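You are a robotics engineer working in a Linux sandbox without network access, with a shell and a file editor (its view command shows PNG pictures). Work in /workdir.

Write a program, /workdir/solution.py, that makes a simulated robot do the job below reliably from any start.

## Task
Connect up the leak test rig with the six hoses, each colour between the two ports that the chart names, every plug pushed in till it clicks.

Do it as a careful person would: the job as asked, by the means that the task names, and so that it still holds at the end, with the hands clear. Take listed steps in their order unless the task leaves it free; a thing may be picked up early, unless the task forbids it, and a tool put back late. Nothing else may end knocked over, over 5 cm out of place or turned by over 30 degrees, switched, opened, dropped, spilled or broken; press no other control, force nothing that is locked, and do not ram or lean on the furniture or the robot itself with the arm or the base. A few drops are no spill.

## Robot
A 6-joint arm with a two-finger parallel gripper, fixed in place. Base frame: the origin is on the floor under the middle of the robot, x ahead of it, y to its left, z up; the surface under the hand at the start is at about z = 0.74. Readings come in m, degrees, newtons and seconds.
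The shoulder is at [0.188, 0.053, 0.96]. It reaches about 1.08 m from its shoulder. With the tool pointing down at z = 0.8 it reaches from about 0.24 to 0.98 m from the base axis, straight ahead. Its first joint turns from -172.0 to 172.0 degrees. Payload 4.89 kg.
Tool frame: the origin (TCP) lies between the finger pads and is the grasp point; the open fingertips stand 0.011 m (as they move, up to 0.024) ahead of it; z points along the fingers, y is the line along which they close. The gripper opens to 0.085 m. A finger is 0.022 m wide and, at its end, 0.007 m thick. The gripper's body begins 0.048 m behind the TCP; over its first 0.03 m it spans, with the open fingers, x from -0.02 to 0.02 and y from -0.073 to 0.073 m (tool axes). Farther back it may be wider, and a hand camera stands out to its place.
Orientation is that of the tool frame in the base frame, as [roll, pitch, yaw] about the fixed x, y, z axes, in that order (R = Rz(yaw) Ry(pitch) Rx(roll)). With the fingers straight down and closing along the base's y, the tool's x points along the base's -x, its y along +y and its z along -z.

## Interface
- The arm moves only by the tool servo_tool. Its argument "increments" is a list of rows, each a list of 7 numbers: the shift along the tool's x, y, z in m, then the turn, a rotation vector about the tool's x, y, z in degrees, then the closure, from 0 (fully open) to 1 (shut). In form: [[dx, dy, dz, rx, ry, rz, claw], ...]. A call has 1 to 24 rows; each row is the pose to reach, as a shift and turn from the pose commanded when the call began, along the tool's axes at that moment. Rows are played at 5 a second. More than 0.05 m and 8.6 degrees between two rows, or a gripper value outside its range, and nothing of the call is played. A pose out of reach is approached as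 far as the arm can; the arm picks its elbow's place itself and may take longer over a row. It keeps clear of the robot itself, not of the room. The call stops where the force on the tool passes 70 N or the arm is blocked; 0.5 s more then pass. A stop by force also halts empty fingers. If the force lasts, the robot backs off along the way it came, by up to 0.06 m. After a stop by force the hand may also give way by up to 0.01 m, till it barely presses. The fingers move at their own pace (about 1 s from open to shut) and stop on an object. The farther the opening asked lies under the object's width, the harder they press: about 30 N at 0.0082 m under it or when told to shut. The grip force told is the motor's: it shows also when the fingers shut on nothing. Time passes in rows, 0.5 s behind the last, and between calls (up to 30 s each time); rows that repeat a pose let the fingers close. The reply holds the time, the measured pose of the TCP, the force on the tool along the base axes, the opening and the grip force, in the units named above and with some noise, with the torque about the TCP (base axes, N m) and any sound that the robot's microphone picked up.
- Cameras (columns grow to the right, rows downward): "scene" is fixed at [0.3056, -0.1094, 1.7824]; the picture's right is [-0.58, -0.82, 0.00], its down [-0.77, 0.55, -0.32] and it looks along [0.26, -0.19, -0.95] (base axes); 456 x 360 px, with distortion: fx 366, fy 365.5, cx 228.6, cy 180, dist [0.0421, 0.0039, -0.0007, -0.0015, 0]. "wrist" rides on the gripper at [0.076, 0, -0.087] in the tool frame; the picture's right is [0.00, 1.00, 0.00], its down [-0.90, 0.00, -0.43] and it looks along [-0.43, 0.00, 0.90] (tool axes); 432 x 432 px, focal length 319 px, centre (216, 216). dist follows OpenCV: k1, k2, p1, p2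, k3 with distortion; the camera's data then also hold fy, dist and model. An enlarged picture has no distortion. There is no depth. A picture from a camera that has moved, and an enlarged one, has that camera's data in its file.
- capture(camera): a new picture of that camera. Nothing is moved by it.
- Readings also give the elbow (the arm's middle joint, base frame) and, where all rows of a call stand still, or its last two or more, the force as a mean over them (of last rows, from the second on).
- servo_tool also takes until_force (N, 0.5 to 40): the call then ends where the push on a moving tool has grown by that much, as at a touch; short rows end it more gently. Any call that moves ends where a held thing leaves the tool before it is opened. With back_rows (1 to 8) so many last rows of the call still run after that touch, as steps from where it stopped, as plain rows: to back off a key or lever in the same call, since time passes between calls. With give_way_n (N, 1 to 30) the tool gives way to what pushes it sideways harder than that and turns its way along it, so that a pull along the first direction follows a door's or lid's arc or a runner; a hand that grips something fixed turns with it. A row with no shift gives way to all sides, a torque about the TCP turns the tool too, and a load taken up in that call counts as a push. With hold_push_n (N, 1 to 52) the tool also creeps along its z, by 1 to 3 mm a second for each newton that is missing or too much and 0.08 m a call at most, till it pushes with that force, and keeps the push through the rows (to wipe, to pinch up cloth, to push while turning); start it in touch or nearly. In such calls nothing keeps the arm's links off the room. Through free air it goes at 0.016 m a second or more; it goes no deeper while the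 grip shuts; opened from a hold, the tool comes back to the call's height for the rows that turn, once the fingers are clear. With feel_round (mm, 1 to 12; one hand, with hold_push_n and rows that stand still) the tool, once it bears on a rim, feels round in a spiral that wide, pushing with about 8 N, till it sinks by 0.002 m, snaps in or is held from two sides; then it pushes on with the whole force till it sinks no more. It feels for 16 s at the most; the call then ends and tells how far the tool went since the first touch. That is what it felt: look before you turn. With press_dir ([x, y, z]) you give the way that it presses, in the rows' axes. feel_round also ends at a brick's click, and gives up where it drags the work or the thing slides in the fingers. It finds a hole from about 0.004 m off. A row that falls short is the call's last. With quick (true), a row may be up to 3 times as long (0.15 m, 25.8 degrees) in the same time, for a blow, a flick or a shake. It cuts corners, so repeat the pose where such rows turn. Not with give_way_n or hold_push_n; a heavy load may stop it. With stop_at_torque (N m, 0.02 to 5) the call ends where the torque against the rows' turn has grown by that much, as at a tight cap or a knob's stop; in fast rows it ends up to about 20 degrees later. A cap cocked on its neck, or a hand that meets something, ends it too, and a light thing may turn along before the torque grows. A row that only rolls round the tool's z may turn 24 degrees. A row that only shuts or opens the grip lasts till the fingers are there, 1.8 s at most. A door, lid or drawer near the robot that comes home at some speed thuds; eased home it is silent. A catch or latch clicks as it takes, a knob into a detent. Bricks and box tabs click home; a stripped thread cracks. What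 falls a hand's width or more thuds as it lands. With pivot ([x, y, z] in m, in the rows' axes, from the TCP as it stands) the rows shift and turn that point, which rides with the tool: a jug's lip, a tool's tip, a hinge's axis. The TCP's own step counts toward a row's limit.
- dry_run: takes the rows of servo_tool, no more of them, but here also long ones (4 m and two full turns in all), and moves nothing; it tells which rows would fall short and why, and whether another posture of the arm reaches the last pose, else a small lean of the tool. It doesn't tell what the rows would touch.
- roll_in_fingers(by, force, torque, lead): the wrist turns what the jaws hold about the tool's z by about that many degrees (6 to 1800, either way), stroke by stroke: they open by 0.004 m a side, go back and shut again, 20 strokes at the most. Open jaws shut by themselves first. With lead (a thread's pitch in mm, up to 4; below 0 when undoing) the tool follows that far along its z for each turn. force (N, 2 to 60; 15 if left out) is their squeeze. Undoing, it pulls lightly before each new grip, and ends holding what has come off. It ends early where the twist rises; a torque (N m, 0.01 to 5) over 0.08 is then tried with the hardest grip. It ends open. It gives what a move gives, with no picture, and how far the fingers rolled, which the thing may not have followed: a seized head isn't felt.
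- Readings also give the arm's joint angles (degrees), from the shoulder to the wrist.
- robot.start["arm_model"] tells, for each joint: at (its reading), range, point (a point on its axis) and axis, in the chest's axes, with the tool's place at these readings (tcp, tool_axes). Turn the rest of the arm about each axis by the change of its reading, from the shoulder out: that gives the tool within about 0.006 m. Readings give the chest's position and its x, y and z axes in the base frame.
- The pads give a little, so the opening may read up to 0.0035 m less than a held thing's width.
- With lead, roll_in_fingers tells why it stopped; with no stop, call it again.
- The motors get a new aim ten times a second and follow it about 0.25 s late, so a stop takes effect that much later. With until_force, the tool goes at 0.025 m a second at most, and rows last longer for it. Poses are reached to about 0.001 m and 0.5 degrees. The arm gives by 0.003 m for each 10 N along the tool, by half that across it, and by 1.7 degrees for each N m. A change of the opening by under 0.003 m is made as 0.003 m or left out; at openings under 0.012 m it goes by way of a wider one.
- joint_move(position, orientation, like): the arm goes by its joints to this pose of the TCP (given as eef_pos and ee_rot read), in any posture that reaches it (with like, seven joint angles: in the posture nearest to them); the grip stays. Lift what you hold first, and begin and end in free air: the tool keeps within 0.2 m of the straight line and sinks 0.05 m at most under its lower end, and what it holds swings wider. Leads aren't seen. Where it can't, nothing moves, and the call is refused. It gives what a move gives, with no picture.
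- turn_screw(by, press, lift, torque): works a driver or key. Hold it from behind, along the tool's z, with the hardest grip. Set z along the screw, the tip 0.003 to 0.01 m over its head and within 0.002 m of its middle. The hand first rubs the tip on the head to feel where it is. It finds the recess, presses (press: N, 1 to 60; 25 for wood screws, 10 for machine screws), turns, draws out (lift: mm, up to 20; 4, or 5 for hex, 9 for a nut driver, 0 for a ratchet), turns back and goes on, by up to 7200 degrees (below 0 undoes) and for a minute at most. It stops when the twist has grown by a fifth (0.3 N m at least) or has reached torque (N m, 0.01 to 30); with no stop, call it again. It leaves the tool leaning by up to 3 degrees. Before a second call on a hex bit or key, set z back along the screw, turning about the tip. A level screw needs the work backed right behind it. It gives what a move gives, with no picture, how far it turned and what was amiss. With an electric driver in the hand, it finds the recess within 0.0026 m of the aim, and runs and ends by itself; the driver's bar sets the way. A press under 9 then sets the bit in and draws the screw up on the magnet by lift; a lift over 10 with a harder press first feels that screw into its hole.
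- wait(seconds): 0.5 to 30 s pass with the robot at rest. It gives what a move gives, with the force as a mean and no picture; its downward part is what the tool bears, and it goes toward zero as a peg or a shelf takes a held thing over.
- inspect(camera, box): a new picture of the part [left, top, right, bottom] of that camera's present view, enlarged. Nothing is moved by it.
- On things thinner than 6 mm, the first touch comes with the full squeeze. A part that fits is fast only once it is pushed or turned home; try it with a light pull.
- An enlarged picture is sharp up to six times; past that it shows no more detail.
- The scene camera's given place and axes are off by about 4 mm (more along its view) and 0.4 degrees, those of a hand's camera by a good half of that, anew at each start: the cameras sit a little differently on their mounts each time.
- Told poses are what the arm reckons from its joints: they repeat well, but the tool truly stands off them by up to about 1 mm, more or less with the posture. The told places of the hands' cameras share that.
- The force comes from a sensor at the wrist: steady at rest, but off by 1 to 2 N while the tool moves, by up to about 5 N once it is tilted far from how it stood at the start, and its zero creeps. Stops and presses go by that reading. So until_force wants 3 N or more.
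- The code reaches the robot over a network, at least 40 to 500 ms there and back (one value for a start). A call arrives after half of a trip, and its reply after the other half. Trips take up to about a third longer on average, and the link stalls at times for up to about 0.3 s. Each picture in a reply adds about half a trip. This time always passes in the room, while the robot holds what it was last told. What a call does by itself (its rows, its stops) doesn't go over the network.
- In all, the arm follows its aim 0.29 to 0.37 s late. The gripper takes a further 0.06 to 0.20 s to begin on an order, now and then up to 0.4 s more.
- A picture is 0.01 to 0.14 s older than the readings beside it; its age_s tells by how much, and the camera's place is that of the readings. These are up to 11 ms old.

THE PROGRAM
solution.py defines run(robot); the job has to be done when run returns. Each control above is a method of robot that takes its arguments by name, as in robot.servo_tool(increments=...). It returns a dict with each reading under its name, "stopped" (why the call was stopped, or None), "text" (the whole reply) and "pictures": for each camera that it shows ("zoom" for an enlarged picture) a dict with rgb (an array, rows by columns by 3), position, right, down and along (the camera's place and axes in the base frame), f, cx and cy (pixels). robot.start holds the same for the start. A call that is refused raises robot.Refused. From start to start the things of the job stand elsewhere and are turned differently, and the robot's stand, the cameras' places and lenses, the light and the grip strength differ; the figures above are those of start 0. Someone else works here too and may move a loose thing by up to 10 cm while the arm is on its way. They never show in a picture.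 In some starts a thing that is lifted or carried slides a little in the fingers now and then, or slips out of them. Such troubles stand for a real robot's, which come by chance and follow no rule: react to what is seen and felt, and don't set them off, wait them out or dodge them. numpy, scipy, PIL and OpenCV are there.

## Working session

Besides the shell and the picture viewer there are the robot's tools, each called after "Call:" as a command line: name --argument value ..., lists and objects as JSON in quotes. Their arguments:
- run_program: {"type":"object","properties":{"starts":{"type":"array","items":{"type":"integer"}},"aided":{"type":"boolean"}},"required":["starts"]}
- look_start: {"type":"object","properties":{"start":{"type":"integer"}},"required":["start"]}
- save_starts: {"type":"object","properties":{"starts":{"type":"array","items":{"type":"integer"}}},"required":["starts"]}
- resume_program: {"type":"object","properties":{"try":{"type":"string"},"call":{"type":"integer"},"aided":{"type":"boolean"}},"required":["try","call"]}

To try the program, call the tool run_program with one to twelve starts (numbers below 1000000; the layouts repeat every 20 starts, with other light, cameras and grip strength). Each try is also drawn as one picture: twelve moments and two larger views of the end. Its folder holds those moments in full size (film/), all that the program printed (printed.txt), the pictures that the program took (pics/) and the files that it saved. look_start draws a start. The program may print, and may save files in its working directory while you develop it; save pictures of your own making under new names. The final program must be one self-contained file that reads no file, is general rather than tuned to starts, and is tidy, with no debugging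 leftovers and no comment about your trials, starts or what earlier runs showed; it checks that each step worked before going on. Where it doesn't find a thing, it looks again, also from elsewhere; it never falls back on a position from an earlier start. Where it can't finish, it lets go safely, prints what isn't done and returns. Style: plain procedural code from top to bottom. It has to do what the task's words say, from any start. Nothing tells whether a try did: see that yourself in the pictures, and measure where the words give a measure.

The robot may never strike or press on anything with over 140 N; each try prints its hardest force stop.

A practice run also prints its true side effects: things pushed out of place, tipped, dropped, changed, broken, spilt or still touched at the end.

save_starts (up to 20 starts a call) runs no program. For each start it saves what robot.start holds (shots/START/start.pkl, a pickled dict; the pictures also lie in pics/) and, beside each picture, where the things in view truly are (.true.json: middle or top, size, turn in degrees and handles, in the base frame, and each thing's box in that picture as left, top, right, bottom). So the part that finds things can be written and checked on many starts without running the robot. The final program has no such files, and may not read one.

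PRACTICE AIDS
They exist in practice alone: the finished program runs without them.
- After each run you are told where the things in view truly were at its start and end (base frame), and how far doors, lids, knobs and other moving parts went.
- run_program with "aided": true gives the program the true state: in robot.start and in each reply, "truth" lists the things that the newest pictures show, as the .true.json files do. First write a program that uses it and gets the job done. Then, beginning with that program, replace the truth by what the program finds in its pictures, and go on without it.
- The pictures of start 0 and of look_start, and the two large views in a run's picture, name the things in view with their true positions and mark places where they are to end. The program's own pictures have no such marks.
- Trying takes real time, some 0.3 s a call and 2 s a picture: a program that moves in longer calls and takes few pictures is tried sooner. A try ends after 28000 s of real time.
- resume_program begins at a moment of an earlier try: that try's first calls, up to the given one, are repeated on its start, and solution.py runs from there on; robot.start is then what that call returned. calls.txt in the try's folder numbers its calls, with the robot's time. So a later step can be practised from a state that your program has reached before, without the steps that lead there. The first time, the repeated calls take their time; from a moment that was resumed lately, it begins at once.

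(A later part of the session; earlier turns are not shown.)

```bash
cd /workdir; sed -n 461,920p solution.py
```

```text
def pixel_kinds(S, pic):
    """What each pixel shows: one of the hose colours, brass, steel or the bare table."""
    rgb = cv2.GaussianBlur(pic["rgb"].astype(np.float32), (0, 0), 0.6) / S["white"].astype(np.float32) + 0.002
    kinds = hue_kinds(rgb)
    logs = np.log(rgb)
    shade, tint = logs.mean(2), logs[..., 2] - logs[..., 0]
    scale = pic["f"] / np.linalg.norm(on_plane(pic, np.divide(shade.shape, 2), UP * TABLE_Z) - pic["at"])
    pale = kinds == TABLE
    grey = pale & (tint > -0.12)
    grey &= ~cv2.morphologyEx((grey & (shade > np.median(shade) - 0.3)).astype(np.uint8), cv2.MORPH_OPEN,
                              np.ones((int(0.02 * scale) | 1,) * 2, np.uint8)).astype(bool)
    plain = pale & ~grey
    for _ in range(2):
        small = cv2.resize(np.dstack([shade * plain, plain]).astype(np.float32), None, fx=1 / 8, fy=1 / 8,
                           interpolation=cv2.INTER_AREA)
        small = cv2.GaussianBlur(small, (0, 0), 0.02 * scale / 8) + 1e-4 * small.mean((0, 1)) + 1e-9
        lighter = shade - cv2.resize(small[..., 0] / small[..., 1], shade.shape[::-1])
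        plain = pale & ~grey & (lighter > -0.3)
    kinds[grey] = STEEL
    dull = pale | (kinds == BLUE) & (tint < 0.45)
    kinds[dull & (lighter < -0.4) & (tint > -0.12 + 0.5 * (lighter + 0.5).clip(-0.6, 0))] = BLACK
    return kinds


def part_weights(colour):
    """For each part of a plug of this colour, how much each kind of pixel speaks for it."""
    own = KINDS.index(colour)
    weights = np.full((len(PARTS), len(KINDS)), -0.3, np.float32)
    hose, ferrule, body, nut, nipple = weights
    weights[:, TABLE], weights[:, own], weights[:, UNSEEN] = -1.0, -1.0, 0.0
    hose[own] = body[own] = ferrule[STEEL] = nut[BRASS] = nipple[STEEL] = 1.0
    hose[BRASS] = body[BRASS] = -0.7
    hose[STEEL] = body[STEEL] = -0.2 if own == BLACK else -1.0
    nipple[[BLACK, BLUE]] = 0.3
    ferrule[BLACK] = max(ferrule[BLACK], -0.3) + 0.6
    nut[[KINDS.index("orange"), KINDS.index("yellow")]] = 0.4
    nut[TABLE] = -0.6
    return weights


def plug_axis(plug):
    return heading(plug["yaw"]) * np.cos(np.radians(plug["pitch"])) + UP * np.sin(np.radians(plug["pitch"]))


def seated_plug(S, port, colour):
    return {"colour": colour, "at": S["ports"][port] - heading(S["yaw"]) * SHOULDER, "yaw": S["yaw"],
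            "pitch": 0.0, "roll": 0.0}


def plug_outlines(pic, plug):
    """(part, outline in sixteenths of a pixel) for the plug's parts, the farthest first."""
    axis, side = plug_axis(plug), heading(plug["yaw"] + 90)
    top, eye = np.cross(axis, side), (pic["at"] - plug["at"]) @ axis
    outlines = []
    for k in sorted(range(len(PARTS)), key=lambda k: -abs(eye - (PARTS[k][0] + PARTS[k][1]) / 2)):
        start, end, wide, narrow = PARTS[k]
        angles = np.radians(np.arange(0, 360, 60 if PARTS[k] in (BODY, NUT) else 20) + plug["roll"])
        rim = np.outer(np.cos(angles), side) + np.outer(np.sin(angles), top)
        pixels = project(pic, plug["at"] + np.vstack([axis * start + rim * wide, axis * end + rim * narrow]))
        outlines.append((k, cv2.convexHull((pixels.clip(-3000, 3000) * 16).astype(np.int32))))
    return outlines


def plug_picture(pic, plug):
    """Each pixel of the plug numbered by its part, from 1."""
    drawn = np.zeros(pic["rgb"].shape[:2], np.uint8)
    for k, outline in plug_outlines(pic, plug):
        cv2.fillConvexPoly(drawn, outline, k + 1, shift=4)
    return drawn


def plug_support(pic, evidence, plug):
    """The summed evidence under the drawn plug."""
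    drawn = plug_picture(pic, plug)
    x, y, w, h = cv2.boundingRect(drawn)
    v, u = np.nonzero(drawn[y:y + h, x:x + w])
    return float(evidence[v + y, u + x, drawn[v + y, u + x] - 1].sum())


def plug_area(pic, plug):
    return 0.8 * cv2.contourArea(cv2.convexHull(np.vstack([o for _, o in plug_outlines(pic, plug)]))) / 256 + 1


def weigh(pic, colour):
    return cv2.GaussianBlur(part_weights(colour).T[pic["kinds"]], (0, 0), 1.0)


def fit_plug(views, plug, shifts, angles, penalty=lambda plug: 0.0, steps=(4, 2, 1, 0.5, 0.25)):
    """Nudge a plug by the shifts (1 mm each) and in the named angles until it covers its pixels best."""
    nudges = [("at", 0.001 * way) for way in shifts] + [(name, 8.0 if name == "roll" else 2.0) for name in angles]
    areas = [plug_area(pic, plug) for pic, _ in views]

    def merit(trial):
        return np.mean([plug_support(*view, trial) / area for view, area in zip(views, areas)]) - penalty(trial)

    best = merit(plug)
    for step in steps:
        for _ in range(12):
            before = best
            for name, change in nudges:
                for sign in (step, -step):
                    trial = dict(plug, **{name: plug[name] + sign * change})
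                    score = merit(trial)
                    if score > best:
                        best, plug = score, trial
                        break
            if best < before + 1e-4:
                break
    scores = [plug_support(*view, plug) / plug_area(view[0], plug) for view in views]
    return dict(plug, score=np.mean(scores), least=min(scores))


def sort_pixels(S, pic):
    """The picture with its pixel kinds, in which the rig, the seated plugs and the fingers are blanked out."""
    kinds = pixel_kinds(S, pic)
    pixels = np.dstack(np.meshgrid(np.arange(kinds.shape[1]), np.arange(kinds.shape[0])))
    along, out = rig_place(S, on_plane(pic, pixels, UP * LYING_Z))
    crossing = rig_place(S, on_plane(pic, pixels, S["ports"][0], heading(S["yaw"])))[0]
    beside = [np.abs(x - S["length"] / 2) - S["length"] / 2 for x in (along, crossing)]
    kinds[(out < 0.008) & (beside[0] < 0.04) | (out < 0) & (beside[1] < 0.04) | (out < -0.16)] = UNSEEN
    for port, colour in S["seated"].items():
        kinds[cv2.dilate(plug_picture(pic, seated_plug(S, port, colour)), disc(2)) > 0] = UNSEEN
    p, R = pose(S)
    for side in (1, -1):
        inner = S["reply"]["opening"] / 2 - 0.003
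        corners = [(x, side * y, z) for x in (-0.014, 0.014)
                   for y, z in ((inner, 0.026), (inner + 0.013, 0.026), (inner, -0.05), (inner + 0.06, -0.04))]
        cv2.fillConvexPoly(kinds, cv2.convexHull(project(pic, p + np.array(corners) @ R.T).astype(np.int32)), UNSEEN)
    return dict(pic, kinds=kinds)


def kinds_at(pic, points):
    pixels = project(pic, points).astype(np.float32)
    flat = pixels.reshape(len(pixels), -1, 2)
    return cv2.remap(pic["kinds"], flat, None, cv2.INTER_NEAREST, borderValue=UNSEEN).reshape(pixels.shape[:-1])


def spot_plugs(S, pic, colour):
    """Plugs of one colour on or near the table, by matching a flat pattern and then the solid shape."""
    v, u = np.nonzero(cv2.erode((pic["kinds"] == KINDS.index(colour)).astype(np.uint8), disc(1)))
    if len(u) < 30:
        return []
    along, out = (np.arange(max(x.min(), -0.5) - 0.045, min(x.max(), 1.1) + 0.045, 0.0015)
                  for x in rig_place(S, on_plane(pic, np.column_stack([u, v]), UP * LYING_Z)))
    if not len(along) or not len(out):
        return []
    layers = part_weights(colour)[:, kinds_at(pic, rig_point(S, *np.meshgrid(along, out), LYING_Z + 0.003))]
    x, y = np.meshgrid(*[np.arange(-22, 23) * 0.0015] * 2)
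    turns, scores = np.arange(-180, 180, 15), []
    for turn in np.radians(turns):
        ahead, aside = -x * np.sin(turn) - y * np.cos(turn), x * np.cos(turn) - y * np.sin(turn)
        patterns = [((ahead >= a) & (ahead < b) & (np.abs(aside) < (r + q) / 2)).astype(np.float32)
                    for a, b, r, q in PARTS]
        scores.append(sum(cv2.filter2D(layer, -1, pattern, borderType=cv2.BORDER_CONSTANT)
                          for layer, pattern in zip(layers, patterns)) / np.sum(patterns))
    best, which = np.max(scores, 0), np.argmax(scores, 0)
    views, found = [(pic, weigh(pic, colour))], []
    for _ in range(4):
        row, col = np.unravel_index(best.argmax(), best.shape)
        if best[row, col] < 0.12:
            break
        cv2.circle(best, (int(col), int(row)), 8, -1.0, -1)
        plug = {"colour": colour, "at": rig_point(S, along[col], out[row], LYING_Z), "eye": pic["at"],
                "yaw": S["yaw"] + turns[which[row, col]], "pitch": 0.0, "roll": 0.0}
        found.append(fit_plug(views, plug, [heading(plug["yaw"]), heading(plug["yaw"] + 90)], ["yaw"], steps=(2, 1)))
    return found


# ---------------------------------------------------------------- surveying the table

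CELL = 0.0015
ALONG, OUT = np.meshgrid(np.arange(-0.36, 0.9, CELL), np.arange(-0.06, 0.5, CELL))


def open_ports(S, colour):
    return [port for port in S["chart"][colour] if port not in S["seated"]]


def port_along(S, port):
    return rig_place(S, S["ports"][port])[0]


def overview(S, ends, out):
    """Four pictures from above, along a line that overshoots the rig's ends."""
    places = np.linspace(-ends, S["length"] + ends, 4) + 0.02 * (len(S["jobs"]) % 3 - 1)
    S["opening"] = FULL_OPENING
    pictures = []
    for along in places[::-1] if rig_place(S, pose(S)[0])[0] > S["length"] / 2 else places:
        move(S, aim(S, rig_point(S, along, out, TABLE_Z), S["yaw"], 15, 0.41, 0))
        pictures.append(sort_pixels(S, look(S)))
    return pictures


def loose_plugs(S, pictures, colour):
    found = []
    spotted = [plug for pic in pictures for plug in spot_plugs(S, pic, colour) if plug["score"] > 0.15]
    for plug in sorted(spotted, key=lambda plug: -plug["score"]):
        if all(np.linalg.norm(plug["at"] - other["at"]) > 0.014 for other in found):
            found.append(plug)
    return found[:len(open_ports(S, colour))]


def survey(S, colour):
    """Look down on the table, and farther afield if need be. Gives the pictures and the loose plugs by colour."""
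    pictures = []
    for ends, out in ((0.09, 0.12), (0.1, 0.31), (0.2, 0.05)):
        pictures += overview(S, ends, out)
        found = any(plug["score"] > 0.3 for plug in loose_plugs(S, pictures, colour))
        if found and (len(open_ports(S, colour)) == 1 or len(pictures) > 4):
            break
    plugs = {colour: loose_plugs(S, pictures, colour) for colour in S["chart"] if open_ports(S, colour)}
    return pictures, plugs


def table_map(S, pictures):
    """What lies on the table, cell by cell, each cell taken from the nearest camera that sees it."""
    points = rig_point(S, ALONG, OUT, TABLE_Z + 0.004)
    kinds = np.array([kinds_at(pic, points) for pic in pictures])
    distances = np.array([np.linalg.norm(points - pic["at"], axis=-1) for pic in pictures]) + (kinds == UNSEEN)
    return np.take_along_axis(kinds, distances.argmin(0)[None], 0)[0]


def hose_pieces(S, table, colour, plugs):
    """The map's cells numbered by the pieces in which the hose shows; it is in one piece if nothing lies on it."""
    own = ((table == KINDS.index(colour)) & (OUT > 0.012)).astype(np.uint8)
    if colour == "black":
        own[cv2.dilate((table < BLACK).astype(np.uint8), disc(2)) > 0] = 0
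    for along, out in (rig_place(S, plug["at"]) for plug in plugs):
        own[np.hypot(ALONG - along, OUT - out) < 0.024] = 0
    own = cv2.dilate(cv2.morphologyEx(own, cv2.MORPH_OPEN, np.ones((2, 2), np.uint8)), disc(1))
    _, pieces, stats, _ = cv2.connectedComponentsWithStats(own)
    return pieces * (stats[:, cv2.CC_STAT_AREA] > 70)[pieces]


def clutter(table, colour, along, out):
    """The share of the table around that place which things other than this hose take up."""
    weights = np.exp(-((ALONG - along) ** 2 + (OUT - out) ** 2) / 0.0012)
    return np.average(~np.isin(table, (TABLE, UNSEEN, KINDS.index(colour))), weights=weights + 1e-12)


# ---------------------------------------------------------------- judging grips

GRIP_OPENING = 0.023
EASY_REACH = 0.85

# Outer points of the hand in the tool frame, with the fingers at GRIP_OPENING.
HAND = np.array([(x, side * y, z) for side in (1, -1) for x, y, z in (
    (0.011, 0.019, 0.024), (-0.011, 0.019, 0.024), (0.011, 0.025, 0.018), (-0.011, 0.025, 0.018),
    (0.014, 0.05, -0.02), (-0.014, 0.05, -0.02), (0.02, 0.07, -0.06), (-0.02, 0.07, -0.06),
    (-0.054, 0.018, -0.082), (-0.054, 0.018, -0.125), (0.1, 0.04, -0.082), (0.1, 0.04, -0.125),
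    (0.083, 0.0, -0.08), (-0.035, 0.035, -0.2), (0.035, 0.035, -0.2))])


def beyond_ends(S, along):
    return np.abs(along - S["length"] / 2) - S["length"] / 2


def overreach(point):
    return max(0.0, np.linalg.norm(point[:2]) - EASY_REACH)


def hits_rig(S, target):
    """Whether the hand would meet the rig, its chart or a connected plug, or leave the room around them."""
    points = target[0] + HAND @ target[1].T
    along, out = rig_place(S, points)
    if overhang(S, target) > 0 or out.min() < -0.18:
        return True
    top = TABLE_Z + np.select([out < -0.13, out < -0.009, out < 0.003, out < 0.008], [0.45, 0.146, 0.09, 0.009], -1)
    if np.any((points[:, 2] < top) & (beyond_ends(S, along) < 0.04)):
        return True
    low = (points[:, 2] < S["ports"][0, 2] + 0.012) & (out < 0.04)
    return any(np.any(low & (np.abs(along - port_along(S, port)) < 0.012)) for port in S["seated"])


def grip_pose(plug, lean, back):
    """The tool pose that takes the plug that far behind its middle, with the fingertips just under its axis."""
    point = plug["at"] - plug_axis(plug) * back
    slant = np.radians(lean + plug["pitch"])
    under = point[2] - max(TABLE_Z + 0.001, point[2] - 0.0065)
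    R = tool_axes(plug["yaw"], lean + plug["pitch"])
    target = point - R[:, 2] * (FINGERTIP + (PAD_HALF * abs(np.sin(slant)) - under) / np.cos(slant)), R
    return with_spin(target, np.clip(spin(target), -MOST_SPIN, MOST_SPIN))


def crowding(pictures, target, inner=0.0105):
    """How much of the fingers' way down is not seen to be free, from 0 to 1."""
    x, y, z = np.meshgrid(np.linspace(-PAD_HALF, PAD_HALF, 9), np.arange(inner, 0.026, 0.0012),
                          FINGERTIP - np.array([0.001, 0.004, 0.008, 0.014, 0.022, 0.032]), indexing="ij")
    swept = (y < 0.0195) | (z < FINGERTIP - 0.007)
    worst = 0.0
    for side in (1, -1):
        points = target[0] + np.stack([x, side * y, z], -1) @ target[1].T
        kinds = np.array([kinds_at(pic, points) for pic in pictures])
        blocked = swept & ~np.any(kinds == TABLE, 0) & ~np.all(kinds == UNSEEN, 0)
        worst = max(worst, blocked.any(2).mean())
    return worst


def easy_lean(S, colour):
    """The hand's best lean for the push, which is greater where the ports are at the end of the arm's reach."""
    pushes = [(S["ports"][port] + UP * FINGERTIP, tool_axes(S["yaw"], 10)) for port in S["chart"][colour]]
    return 20 if any(overstretch(push) for push in pushes) else 15


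def plug_grips(S, pictures, plug):
    """(cost, tool pose) for each way to take the plug so that it can be pushed in, the best first."""
    pictures = [dict(pic, kinds=np.where(cv2.dilate(plug_picture(pic, plug), disc(1)), UNSEEN, pic["kinds"]))
                for pic in pictures]
    grips = []
    for extra in (0, -3, 5, 11):
        lean = easy_lean(S, plug["colour"]) + extra
        for back in (0.003, 0.0, 0.007):
            target = grip_pose(plug, lean, back)
            if not hits_rig(S, target) and -20 < lean + plug["pitch"] < 32:
                grips.append((crowding(pictures, target) + 0.003 * abs(extra) + 10 * abs(back - 0.003), target))
    return sorted(grips, key=lambda grip: grip[0])


def misses_at(misses, colour, point):
    return sum(c == colour and np.linalg.norm((q - point)[:2]) < 0.02 for c, q in misses)


def plug_risk(S, pictures, plug):
    """From 0 for a plug that lies free and is seen well, up to several for one that can hardly be taken."""
    grips = plug_grips(S, pictures, plug)
    return (3 * (grips[0][0] if grips else 1.0) + 2 * misses_at(S["misses"], plug["colour"], plug["at"])
            + 1.5 * max(0.0, 0.75 - plug["score"]) + overreach(plug["at"]))


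# ---------------------------------------------------------------- choosing what to do next

# A hose springs into a U. Hung from one plug and lowered, it lays its other plug this far to the side.
SPAN = 0.095

# Ways to lower a hanging hose, measured from its first port toward the side that it curves to:
# where the held plug comes down (aside, out), where the free plug ends up (aside, out), and a cost.
LANDINGS = [((0.02, 0.18), (0.14, 0.1), 0.0), ((0.0, 0.1), (0.112, 0.06), 0.15),
            ((0.1, 0.2), (0.157, 0.164), 0.1), ((-0.1, 0.2), (0.085, 0.04), 0.4)]


def first_port(S, colour, side):
    return min(S["chart"][colour]) if side > 0 else max(S["chart"][colour])


def work_order(S):
    """The unfinished hoses from one end of the rig on, so that free plugs land beyond the finished hoses.

    One that is begun comes first, and one that has long resisted comes last.
    """
    return sorted((colour for colour in S["chart"] if open_ports(S, colour)), key=lambda colour: (
        sum(job["aim"] == colour for job in S["jobs"]) // 24, len(open_ports(S, colour)),
        S["side"] * first_port(S, colour, S["side"])))


def laying_side(S, colour):
    """The side on which the hose's free plug is to land: the way the work goes on, unless more plugs sit there."""
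    def plugs_beyond(side):
        start = port_along(S, first_port(S, colour, side))
        return sum(side * (port_along(S, port) - start) > 0.12 for port in set(S["seated"]) - set(S["chart"][colour]))

    return min((S["side"], -S["side"]), key=plugs_beyond)


def work_zone(S, colour):
    """The map's cells that the hose sweeps over while it is connected."""
    side = laying_side(S, colour)
    aside = side * (ALONG - port_along(S, first_port(S, colour, side)))
    width = np.ptp([port_along(S, port) for port in S["chart"][colour]])
    return (aside > -0.02) & (aside < max(0.19, width + 0.025)) & (OUT < 0.37)


def curve_side(S, plug, plugs):
    """1 if the hose curves to the right of this plug, -1 if to the left."""
    behind = [other["at"] - 0.12 * plug_axis(other) for other in plugs if other is not plug]
    if not behind:
        return laying_side(S, plug["colour"])
    return 1 if (behind[0] - plug["at"]) @ heading(plug["yaw"] - 90) > 0 else -1


def plan_landing(S, table, colour, side):
    """The first port of a hose that curves to this side, and where to lower it so that its other plug lies free."""
    port = first_port(S, colour, side)
    along, options = port_along(S, port), []
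    for (aside, out), (end_aside, end_out), cost in LANDINGS:
        landing = (along + side * aside, out)
        cost += 4 * clutter(table, colour, along + side * end_aside, end_out)
        cost += 1.5 * clutter(table, colour, along + side * (aside + SPAN), out + 0.015)
        options.append((cost + 0.2 * S["landings"].count((colour, landing)), landing))
    return port, min(options)[1]


def plan_parking(S, table, plug, side):
    """Where to lay a hose down: on empty table, in easy reach, and out of the way of the hoses that come before it."""
    colour, order = plug["colour"], work_order(S)
    taken = ~np.isin(table, (TABLE, UNSEEN, KINDS.index(colour))) + 0.1 * (table == UNSEEN)
    zones = [work_zone(S, other) for other in order[:order.index(colour)]]
    options = []
    for middle in np.arange(-0.2, S["length"] + 0.14, 0.015):
        for out in (0.02, 0.11, 0.15, 0.19, 0.23, 0.27):
            along = middle - side * SPAN / 2
            if out < 0.11 and beyond_ends(S, along) < 0.12:
                continue
            box = np.ix_(np.abs(OUT[:, 0] - out - 0.075) < 0.125, np.abs(ALONG[0] - middle) < SPAN / 2 + 0.035)
            overlaps = [min(1.0, 6 * zone[box].mean()) for zone in zones] + [0.0]
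            cost = 30 * taken[box].mean() + 3 * overlaps[0] + max(overlaps) + out
            cost += 10 * max(overreach(rig_point(S, middle + end * SPAN / 2, out, TABLE_Z)) for end in (1, -1))
            options.append((cost + 0.2 * abs(along - rig_place(S, plug["at"])[0]), (along, out)))
    return min(options)[1]


def choose(S, pictures, table, plugs):
    """The next job: to connect a plug, to park a hose that is in the way, or to free a plug that can't be taken."""
    aim_colour = work_order(S)[0]
    pieces = {colour: hose_pieces(S, table, colour, plugs[colour]) for colour in plugs}
    loose = [colour for colour in plugs if len(open_ports(S, colour)) == 2]
    blockers = [colour for colour in loose if aim_colour in loose and colour != aim_colour
                and np.count_nonzero(pieces[colour][work_zone(S, aim_colour)]) > 50]
    near = cv2.dilate(np.any([pieces[colour] for colour in blockers or [aim_colour]], 0).astype(np.uint8), disc(28))
    done = [(job["kind"], job["colour"]) for job in S["jobs"] if job["aim"] == aim_colour and job["changed"]]
    jobs = []
    for colour in plugs:
        urgency = 2.0 * len(blockers) if colour == aim_colour else 0.0
        if colour == aim_colour or colour in blockers:
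            jobs.append((1.8 + urgency + 0.6 * done.count(("free", colour)), "free", colour, None))
        buried = 0.25 * min(3, len(np.unique(pieces[colour])) - 2) if colour in loose else 0.0
        for plug in plugs[colour]:
            risk = plug_risk(S, pictures, plug) + buried
            if colour == aim_colour:
                awkward = colour in loose and curve_side(S, plug, plugs[colour]) != laying_side(S, colour)
                jobs.append((risk + urgency + 1.6 * awkward, "connect", colour, plug))
            if colour in loose and np.any(pieces[colour][near > 0]):
                jobs.append((risk + 1.2 * (colour not in blockers) + 0.6 * done.count(("park", colour)),
                             "park", colour, plug))
    _, kind, colour, plug = min(jobs, key=lambda job: job[0])
    return {"aim": aim_colour, "kind": kind, "colour": colour, "plug": plug}


# ---------------------------------------------------------------- gripping

def holding(S):
    return 0.012 < S["reply"]["opening"] < 0.0175


def above(target, height):
    p, R = target
    return p - R[:, 2] * 0.03 + UP * height, R


def close_on(S, target):
    """Go down to the grip gently and shut the fingers. False if they met something on the way."""
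    p, R = target
    if not move(S, above(target, 0.0), until_force=6):
        return False
    move(S, (p - R[:, 2] * 0.018, R), rest=0, until_force=5)
    move(S, target, step=0.002, until_force=4)
    if np.linalg.norm(pose(S)[0] - p) > 0.0023:
        return False
    set_fingers(S, 0.0)
```

```bash
cd /workdir; sed -n 921,1388p solution.py
```

```text
    return True


def in_hand(S, plug):
    """The plug's place in the tool frame, once the fingers have centred it."""
    p, R = pose(S)
    at, axis = R.T @ (plug["at"] - p), R.T @ plug_axis(plug)
    return {"colour": plug["colour"], "at": at * [1, 0, 1], "axis": unit(axis * [1, 0, 1]), "roll": plug["roll"],
            "hooked": plug["pitch"] > 3}


def measure_plug(pictures, plug):
    """Fit the plug to near pictures, first trying the heights along the line in which it was spotted."""
    views = [(pic, weigh(pic, plug["colour"])) for pic in pictures]
    sight = plug["eye"] - plug["at"]
    guesses = [dict(plug, at=plug["at"] + sight / sight[2] * rise) for rise in np.arange(0, 0.045, 0.005)]
    plug = max(guesses, key=lambda guess: sum(plug_support(*view, guess) for view in views))
    return fit_plug(views, plug, [heading(plug["yaw"]), heading(plug["yaw"] + 90), UP], ["yaw", "pitch", "roll"])


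def best_grip(S, pictures, plug):
    grips = plug_grips(S, pictures, plug) if plug["least"] > 0.3 else []
    return next((target for cost, target in grips if cost < 0.45 and reaches(S, target)), None)


def pick(S, plug):
    """Measure the plug from near by and take it. Gives its place in the hand, or None."""
    pictures = []
    p, R = aim(S, plug["at"], S["yaw"], 18, 0.27, 10)
    left = heading(S["yaw"] + 90)
    p = p + left * min(0.05, overhang(S, (p - left * 0.08, R)))
    for side in (0.08, -0.08):
        move(S, (p + left * side, R))
        pictures.append(sort_pixels(S, look(S, plug["at"], 0.12)))
    plug = measure_plug(pictures, plug)
    target = best_grip(S, pictures, plug)
    S["opening"] = GRIP_OPENING
    if target is None or not move(S, above(target, 0.12), above(target, 0.05)):
        return None
    pictures.append(sort_pixels(S, look(S, plug["at"], 0.1)))
    plug = measure_plug(pictures, plug)
    target = best_grip(S, pictures, plug)
    return in_hand(S, plug) if target and close_on(S, target) and holding(S) else None


def let_go(S):
    if S["opening"] == 0:
        set_fingers(S, max(GRIP_OPENING, S["reply"]["opening"] + 0.008))
    p, R = pose(S)
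    q = p - R[:, 2] * 0.04 if p[2] < CLEAR_Z else p
    move(S, (q, R), (np.r_[q[:2], max(q[2], CLEAR_Z)] - heading(S["yaw"]) * 0.03, R))


def put_down(S):
    """Lay whatever the fingers hold on the table, away from the rig, and rise."""
    if S["opening"] == 0 and S["reply"]["opening"] > 0.003:
        along, out = rig_place(S, pose(S)[0])
        if out < 0.11 and beyond_ends(S, along) < 0.11:
            shift(S, -heading(S["yaw"]) * (0.11 - out), until_force=15)
        shift(S, UP * min(0.0, TABLE_Z + 0.05 - pose(S)[0][2]), until_force=6)
        shift(S, UP * min(0.0, TABLE_Z + 0.029 - pose(S)[0][2]), step=0.002, until_force=4)
    let_go(S)


# ---------------------------------------------------------------- carrying and pushing in

HANG_HEIGHT = 0.32
GIVE = 0.00046
SEAT_DEPTH = 0.0123
TEST_PULL = 4.5


def tool_for(held, point, yaw):
    """The tool pose that holds the plug level and heading yaw, with its middle at the point."""
    top = unit(np.cross(held["axis"], [0, 1, 0]))
    local = np.array([held["axis"], np.cross(top, held["axis"]), top])
    R = np.column_stack([heading(yaw), heading(yaw + 90), UP]) @ local
    return point - R @ held["at"], R


def held_plug(S, held):
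    p, R = pose(S)
    axis = R @ held["axis"]
    return {"colour": held["colour"], "at": p + R @ held["at"], "yaw": yaw_of(axis),
            "pitch": np.degrees(np.arcsin(axis[2])), "roll": held["roll"]}


def hold_at(S, held, along, out, height):
    return tool_for(held, rig_point(S, along, out, TABLE_Z + height), S["yaw"])


def lift(S):
    return move(S, above(pose(S), 0.0), above(pose(S), 0.04), until_force=7) and holding(S)


def unhook(S, held, side):
    """Tip a hanging hose to the side that it curves to, so that a plug which rides on its other leg drops off."""
    p, R = level = hold_at(S, held, S["length"] / 2, 0.2, HANG_HEIGHT)
    tipped = p, Rotation.from_rotvec(heading(S["yaw"]) * side * 65, degrees=True).as_matrix() @ R
    return move(S, level, step=0.02) and (not reaches(S, tipped) or move(S, tipped, rest=4) and move(S, level, rest=4))


def hang(S, held, side, landing):
    """Lift the whole hose clear by the held plug, and lower it at the landing until its other plug lies there."""
    along, out = rig_place(S, held_plug(S, held)["at"])
    return (lift(S) and move(S, hold_at(S, held, along, max(out, 0.14), HANG_HEIGHT), until_force=7)
            and (not held["hooked"] or unhook(S, held, side))
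            and move(S, hold_at(S, held, *landing, HANG_HEIGHT), step=0.02, rest=3)
            and move(S, hold_at(S, held, *landing, 0.1), step=0.015))


def carry(S, table, held, side):
    """Bring the held plug before its port, laying the hose out first if its other plug is loose. Gives the port."""
    colour = held["colour"]
    if len(open_ports(S, colour)) == 2:
        port, landing = plan_landing(S, table, colour, side)
        S["landings"].append((colour, landing))
        arrived = (hang(S, held, side, landing)
                   and move(S, hold_at(S, held, port_along(S, port), 0.07, 0.09), step=0.015))
    else:
        port = open_ports(S, colour)[0]
        arrived = lift(S) and move(S, hold_at(S, held, port_along(S, port), 0.07, 0.1), until_force=7)
    return port if arrived and holding(S) else None


def check_hand(S, held, hole, touched):
    """See from before the port how the plug sits in the fingers and where the hole is. Gives both."""
    ahead, side = heading(S["yaw"]), heading(S["yaw"] + 90)
    move(S, tool_for(held, hole - ahead * (TIP + 0.02), S["yaw"]), rest=2, until_force=8)
    guess = held_plug(S, held)
    pic = look(S, guess["at"] + ahead * 0.015, 0.07)
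    pic["kinds"] = pixel_kinds(S, pic)

    def penalty(plug):
        sunk = 0.0 if touched else (plug["at"][2] - guess["at"][2]) / 0.001
        return 0.003 * sunk ** 2 + 0.0001 * (plug["pitch"] - guess["pitch"]) ** 2

    shifts = [side, UP] if touched else [side, UP, ahead, unit(guess["at"] - pic["at"])]
    plug = fit_plug([(pic, weigh(pic, held["colour"]))], guess, shifts, ["pitch", "roll"], penalty)
    rings = [on_plane(pic, centre, hole, ahead) for centre, _ in find_rings(pic)]
    body = pic["kinds"][plug_picture(pic, plug) == PARTS.index(BODY) + 1]
    seen = plug["score"] > 0.2 and COLOURS[np.bincount(body, minlength=len(KINDS))[:BRASS].argmax()] == held["colour"]
    p, R = pose(S)
    held = dict(held, at=R.T @ (plug["at"] - p), axis=R.T @ plug_axis(plug), roll=plug["roll"], seen=seen)
    return held, next((ring for ring in rings if np.linalg.norm(ring - hole) < 0.004), hole)


def pushback(S):
    return (S["idle"] - S["reply"]["wrist_force"]) @ heading(S["yaw"])


def line_up(S, held, point):
    """Hold the tip just before the point, and note the force that the wrist reads there.

    False if the plug isn't seen in the fingers, or sits so askew that the hand would be at the rig or out of reach.
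    """
    ahead = heading(S["yaw"])
    p, R = tool_for(held, point - ahead * (TIP + 0.005), S["yaw"])
    lean = np.degrees(np.arcsin(R[:, 2] @ ahead))
    fit = held["seen"] and holding(S) and 3 < lean < 42 and not overstretch((p + ahead * 0.024, R))
    lined_up = fit and move(S, (p, R), until_force=6) and move(S, (p, R), rest=2)
    S["idle"], S["heard"] = np.array(S["reply"]["wrist_force"]), ""
    return lined_up


def press(S, limit):
    """Step toward the panel until the plug snaps in, pushes back with the limit or leaves the fingers."""
    for _ in range(18):
        arrived = "snap" in S["heard"] or pushback(S) > limit
        if arrived or not holding(S) or not shift(S, heading(S["yaw"]) * 0.002, rest=2):
            break
    return "snap" in S["heard"]


def ease_to(S, force):
    shift(S, heading(S["yaw"]) * GIVE * (force - pushback(S)), step=0.003, rest=2)


def tip_depth(S, held, hole):
    return (held_plug(S, held)["at"] - hole) @ heading(S["yaw"]) + TIP


def rock_in(S, hole):
    """Try a plug that binds in its port at slightly different angles."""
    ease_to(S, 4)
    p, R = pose(S)
    side = heading(S["yaw"] + 90)
    for turn in (3 * side, -3 * side, 3 * UP, -3 * UP, 6 * side, -6 * side):
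        if not holding(S):
            break
        Q = Rotation.from_rotvec(turn, degrees=True).as_matrix()
        move(S, (hole + Q @ (p - hole), Q @ R), rest=2)
        if press(S, 21):
            return True
        ease_to(S, 4)
    return False


def holds_fast(S, held, hole):
    """Try the plug with a light pull."""
    ease_to(S, 2)
    for _ in range(14):
        if pushback(S) < -TEST_PULL or not holding(S):
            break
        shift(S, -heading(S["yaw"]) * 0.0005, rest=2)
    return pushback(S) < -TEST_PULL and tip_depth(S, held, hole) > SEAT_DEPTH - 0.003


def push_to_stop(S):
    """Push a plug that has clicked right up to its stop, then take the force off by degrees."""
    for force in (8, 17, 17, 9, 3, 0):
        ease_to(S, force)


def drive_home(S, held, hole):
    """Push until the snap, feeling for the hole if the tip meets the rim."""
    if not press(S, 11) and holding(S) and tip_depth(S, held, hole) < 0.003:
        ease_to(S, 3)
        shift(S, np.zeros(3), hold_push_n=12, feel_round=4, press_dir=(pose(S)[1].T @ heading(S["yaw"])).tolist())
    snapped = holding(S) and tip_depth(S, held, hole) > 0.003 and (press(S, 23) or rock_in(S, hole))
    if snapped and holds_fast(S, held, hole):
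        push_to_stop(S)
        return True
    ease_to(S, 0)
    return False


def push_in(S, held, port):
    """Touch the panel to learn how far the tip stands out, line the plug up by sight and push it home."""
    ahead, hole = heading(S["yaw"]), S["ports"][port]
    for _ in range(3):
        held, hole = check_hand(S, held, hole, False)
        if not line_up(S, held, hole + UP * 0.007):
            break
        press(S, 2.5)
        if not holding(S):
            break
        held["at"] = held["at"] - pose(S)[1].T @ ahead * tip_depth(S, held, hole)
        shift(S, -ahead * 0.008)
        held, hole = check_hand(S, held, hole, True)
        if not line_up(S, held, hole):
            break
        if drive_home(S, held, hole):
            return True
        if not holding(S):
            break
        shift(S, -ahead * (tip_depth(S, held, hole) + 0.012), step=0.005)
    return False


def see_seat(S, port, colour):
    """The plug as it is seen in its port, from a second side if need be. None if it isn't there."""
    seat, ahead = seated_plug(S, port, colour), heading(S["yaw"])
    S["opening"] = FULL_OPENING
    for turn, slant in ((0, 25), (35, 35), (-35, 35)):
        move(S, aim(S, seat["at"], S["yaw"] + turn, slant, 0.26, slant - 15))
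        pic = look(S, seat["at"], 0.08)
        pic["kinds"] = pixel_kinds(S, pic)
        view = (pic, weigh(pic, colour))
        guess = max((dict(seat, at=seat["at"] - ahead * gap) for gap in np.arange(0, 0.015, 0.002)),
                    key=lambda guess: plug_support(*view, guess))
        plug = fit_plug([view], guess, [ahead, heading(S["yaw"] + 90)], ["yaw", "roll"], steps=(1, 0.5, 0.25))
        if plug["score"] > 0.4 and SHOULDER - 0.002 < rig_place(S, plug["at"])[1] < TIP + 0.002:
            return plug
    return None


def take_seated(S, plug):
    """Shut the fingers on a plug in its port, having noted the force that the wrist reads with the hand free."""
    target = grip_pose(plug, easy_lean(S, plug["colour"]), 0.004)
    S["opening"] = GRIP_OPENING
    if not move(S, above(target, 0.12), above(target, 0.03), rest=3):
        return False
    S["idle"] = np.array(S["reply"]["wrist_force"])
    return close_on(S, target) and holding(S)


def draw_out(S, port, plug):
    """Take a plug out of its port. Gives its place in the hand, or None."""
    held = in_hand(S, plug) if take_seated(S, plug) else None
    if held and shift(S, -heading(S["yaw"]) * 0.03, step=0.003, until_force=25):
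        S["seated"].pop(port, None)
        return held
    let_go(S)
    return None


def plug_in(S, held, port):
    """Push the held plug in and let go, or else lay it down. One that slips and stays in the port is taken anew."""
    for _ in range(3):
        if push_in(S, held, port):
            S["seated"][port] = held["colour"]
            let_go(S)
            return
        if holding(S):
            break
        put_down(S)
        plug = see_seat(S, port, held["colour"])
        held = draw_out(S, port, plug) if plug else None
        if held is None:
            return
    put_down(S)


def connect(S, table, held, side):
    port = carry(S, table, held, side)
    if port is None:
        put_down(S)
    else:
        plug_in(S, held, port)


def park(S, table, plug, held, side):
    landing = plan_parking(S, table, plug, side)
    hang(S, held, side, landing)
    put_down(S)


# ---------------------------------------------------------------- freeing a plug that can't be gripped

def lay_again(S, table, colour):
    """Draw a hose's only connected plug and lay the hose out anew, or park it if the other plug should go in first."""
    port = next(port for port in S["chart"][colour] if port in S["seated"])
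    plug, side = seated_plug(S, port, colour), 1 if port == first_port(S, colour, 1) else -1
    held = draw_out(S, port, plug)
    if held and side == laying_side(S, colour):
        connect(S, table, dict(held, hooked=True), side)
    elif held:
        park(S, table, plug, held, side)


def hose_grips(S, pictures, colour, plug):
    """(cost, tool pose) for the stretches where the hose lies on the table, best near the plug."""
    points = rig_point(S, ALONG, OUT, TABLE_Z + 0.004)
    kinds = np.array([kinds_at(pic, points) for pic in pictures])
    own = (kinds == KINDS.index(colour)).sum(0)
    points = points[(own > 0.6 * (kinds != UNSEEN).sum(0)) & (OUT > 0.04)]
    grips = []
    for point in points[::max(1, len(points) // 80)]:
        near = points[np.linalg.norm(points - point, axis=1) < 0.012]
        spread, axes = np.linalg.eigh(np.cov(near[:, :2].T)) if len(near) > 25 else (np.ones(2), None)
        if spread[0] < 0.0025 ** 2 and spread[1] > 0.005 ** 2:
            yaw = S["yaw"] + (yaw_of(axes[:, 1]) - S["yaw"] + 90) % 180 - 90
            target = grip_pose({"at": near.mean(0), "yaw": yaw, "pitch": 0.0}, 0, 0.0)
            distance = np.linalg.norm(point - plug["at"]) if plug else 0.06
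            if not hits_rig(S, target):
                grips.append((crowding(pictures, target, 0.006) + abs(distance - 0.06) + 2 * overreach(point)
                              + 0.3 * misses_at(S["drags"], colour, point), target))
    return sorted(grips, key=lambda grip: grip[0])


def drag_hose(S, pictures, table, colour, plug):
    """Take the hose itself and draw it to where its plug has more room."""
    target = next((target for _, target in hose_grips(S, pictures, colour, plug)[:12] if reaches(S, target)), None)
    if target is None:
        return
    grip = np.array(rig_place(S, target[0]))
    tail = np.array(rig_place(S, plug["at"])) if plug else grip - [0, 0.06]
    anchors = [(port_along(S, port), 0.0) for port in S["chart"][colour] if port in S["seated"]]
    options = []
    for length in (0.06, 0.1, 0.14):
        for turn in range(-100, 101, 25):
            goal = grip + length * heading(yaw_of(grip - tail) + turn)[:2]
            end = goal + unit(tail - goal) * np.linalg.norm(tail - grip)
            stray = max(0.08 - min(end[1], goal[1]), goal[1] - 0.32, beyond_ends(S, goal[0]) - 0.15,
                        0.2 * overreach(rig_point(S, *end, TABLE_Z)),
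                        *(np.linalg.norm(goal - anchor) - 0.22 for anchor in anchors))
            cost = clutter(table, colour, *end) + 0.3 * length + 0.0005 * abs(turn) + 10 * stray
            options.append((cost, tuple(goal)))
    goal = rig_point(S, *min(options)[1], target[0][2])
    S["drags"].append((colour, target[0]))
    S["opening"] = GRIP_OPENING
    if move(S, above(target, 0.12), above(target, 0.02)) and close_on(S, target) and S["reply"]["opening"] > 0.002:
        move(S, above(target, 0.01), above((goal, target[1]), 0.01), until_force=6)
    put_down(S)


def free_plug(S, pictures, table, colour, plugs):
    """Drag the hose, and every other time lay it out anew if one end is connected."""
    tries = sum(job["kind"] == "free" and job["colour"] == colour for job in S["jobs"])
    if len(open_ports(S, colour)) == 1 and tries % 2:
        lay_again(S, table, colour)
    else:
        drag_hose(S, pictures, table, colour, plugs[tries % len(plugs)] if plugs else None)


# ---------------------------------------------------------------- the whole job

MOST_JOBS = 110


def do_job(S):
    """Survey the table and do the one job that helps most."""
    pictures, plugs = survey(S, work_order(S)[0])
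    table = table_map(S, pictures)
    job = choose(S, pictures, table, plugs)
    colour, plug = job["colour"], job["plug"]
    held = pick(S, plug) if plug else None
    if job["kind"] == "free":
        free_plug(S, pictures, table, colour, plugs[colour])
    elif not held:
        S["misses"].append((colour, plug["at"]))
        put_down(S)
    elif job["kind"] == "park":
        park(S, table, plug, held, curve_side(S, plug, plugs[colour]))
    else:
        connect(S, table, held, curve_side(S, plug, plugs[colour]))
    S["jobs"].append(dict(job, changed=bool(held) or not plug))
    if S["jobs"][-1]["changed"]:
        S["misses"] = []


def check_seats(S):
    """Look at every connected plug, and put right or strike off those that aren't home. True if all were."""
    plugs = {port: see_seat(S, port, colour) for port, colour in sorted(S["seated"].items())}
    gaps = {port: rig_place(S, plug["at"])[1] - SHOULDER for port, plug in plugs.items() if plug}
    sound = True
    for port, plug in plugs.items():
        if plug is None:
            del S["seated"][port]
        elif gaps[port] > 0.0045:
            held = draw_out(S, port, plug)
            if held:
                plug_in(S, held, port)
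        elif gaps[port] > np.median(list(gaps.values())) + 0.0007 and port not in S["pressed"]:
            S["pressed"].append(port)
            if take_seated(S, plug):
                push_to_stop(S)
            let_go(S)
        else:
            continue
        sound = False
    return sound


def connect_all(S):
    """Gives what is left undone, in words, or None."""
    if not (measure_rig(S) or measure_rig(S)):
        return "no hose is connected, as the rig's ports were not found"
    S["chart"] = read_chart(S)
    if not S["chart"]:
        return "no hose is connected, as the chart could not be read"
    S["side"] = 1 if rig_place(S, np.zeros(3))[0] < S["length"] / 2 else -1
    for _ in range(6):
        while work_order(S) and len(S["jobs"]) < MOST_JOBS:
            S["popped"], S["pressed"] = False, []
            do_job(S)
            if S["popped"]:
                check_seats(S)
        if check_seats(S):
            return f"hoses not fully connected: {', '.join(work_order(S))}" if work_order(S) else None
    return f"not every plug is seen to be fully home; hoses with a loose end: {', '.join(work_order(S)) or 'none'}"


def run(robot):
    camera = robot.start["pictures"]["wrist"]
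    S = {"robot": robot, "reply": robot.start, "opening": FULL_OPENING, "mount": np.zeros(6), "heard": "",
         "popped": False, "seated": {}, "jobs": [], "misses": [], "drags": [], "landings": [], "pressed": []}
    (p, R), (position, axes) = pose(S), told_camera(camera)
    S["camera"] = dict(camera, at=R.T @ (position - p), axes=R.T @ axes)
    try:
        undone = connect_all(S)
    except robot.Refused as refusal:
        undone = f"a move was refused ({refusal}) with {len(S['seated'])} of {PORT_COUNT} plugs connected"
    if "ports" in S:
        put_down(S)
        move(S, (rig_point(S, S["length"] / 2, 0.2, TABLE_Z + HANG_HEIGHT), tool_axes(S["yaw"])))
    print(f"Not done: {undone}." if undone else "All six hoses are connected as the chart says.")
```

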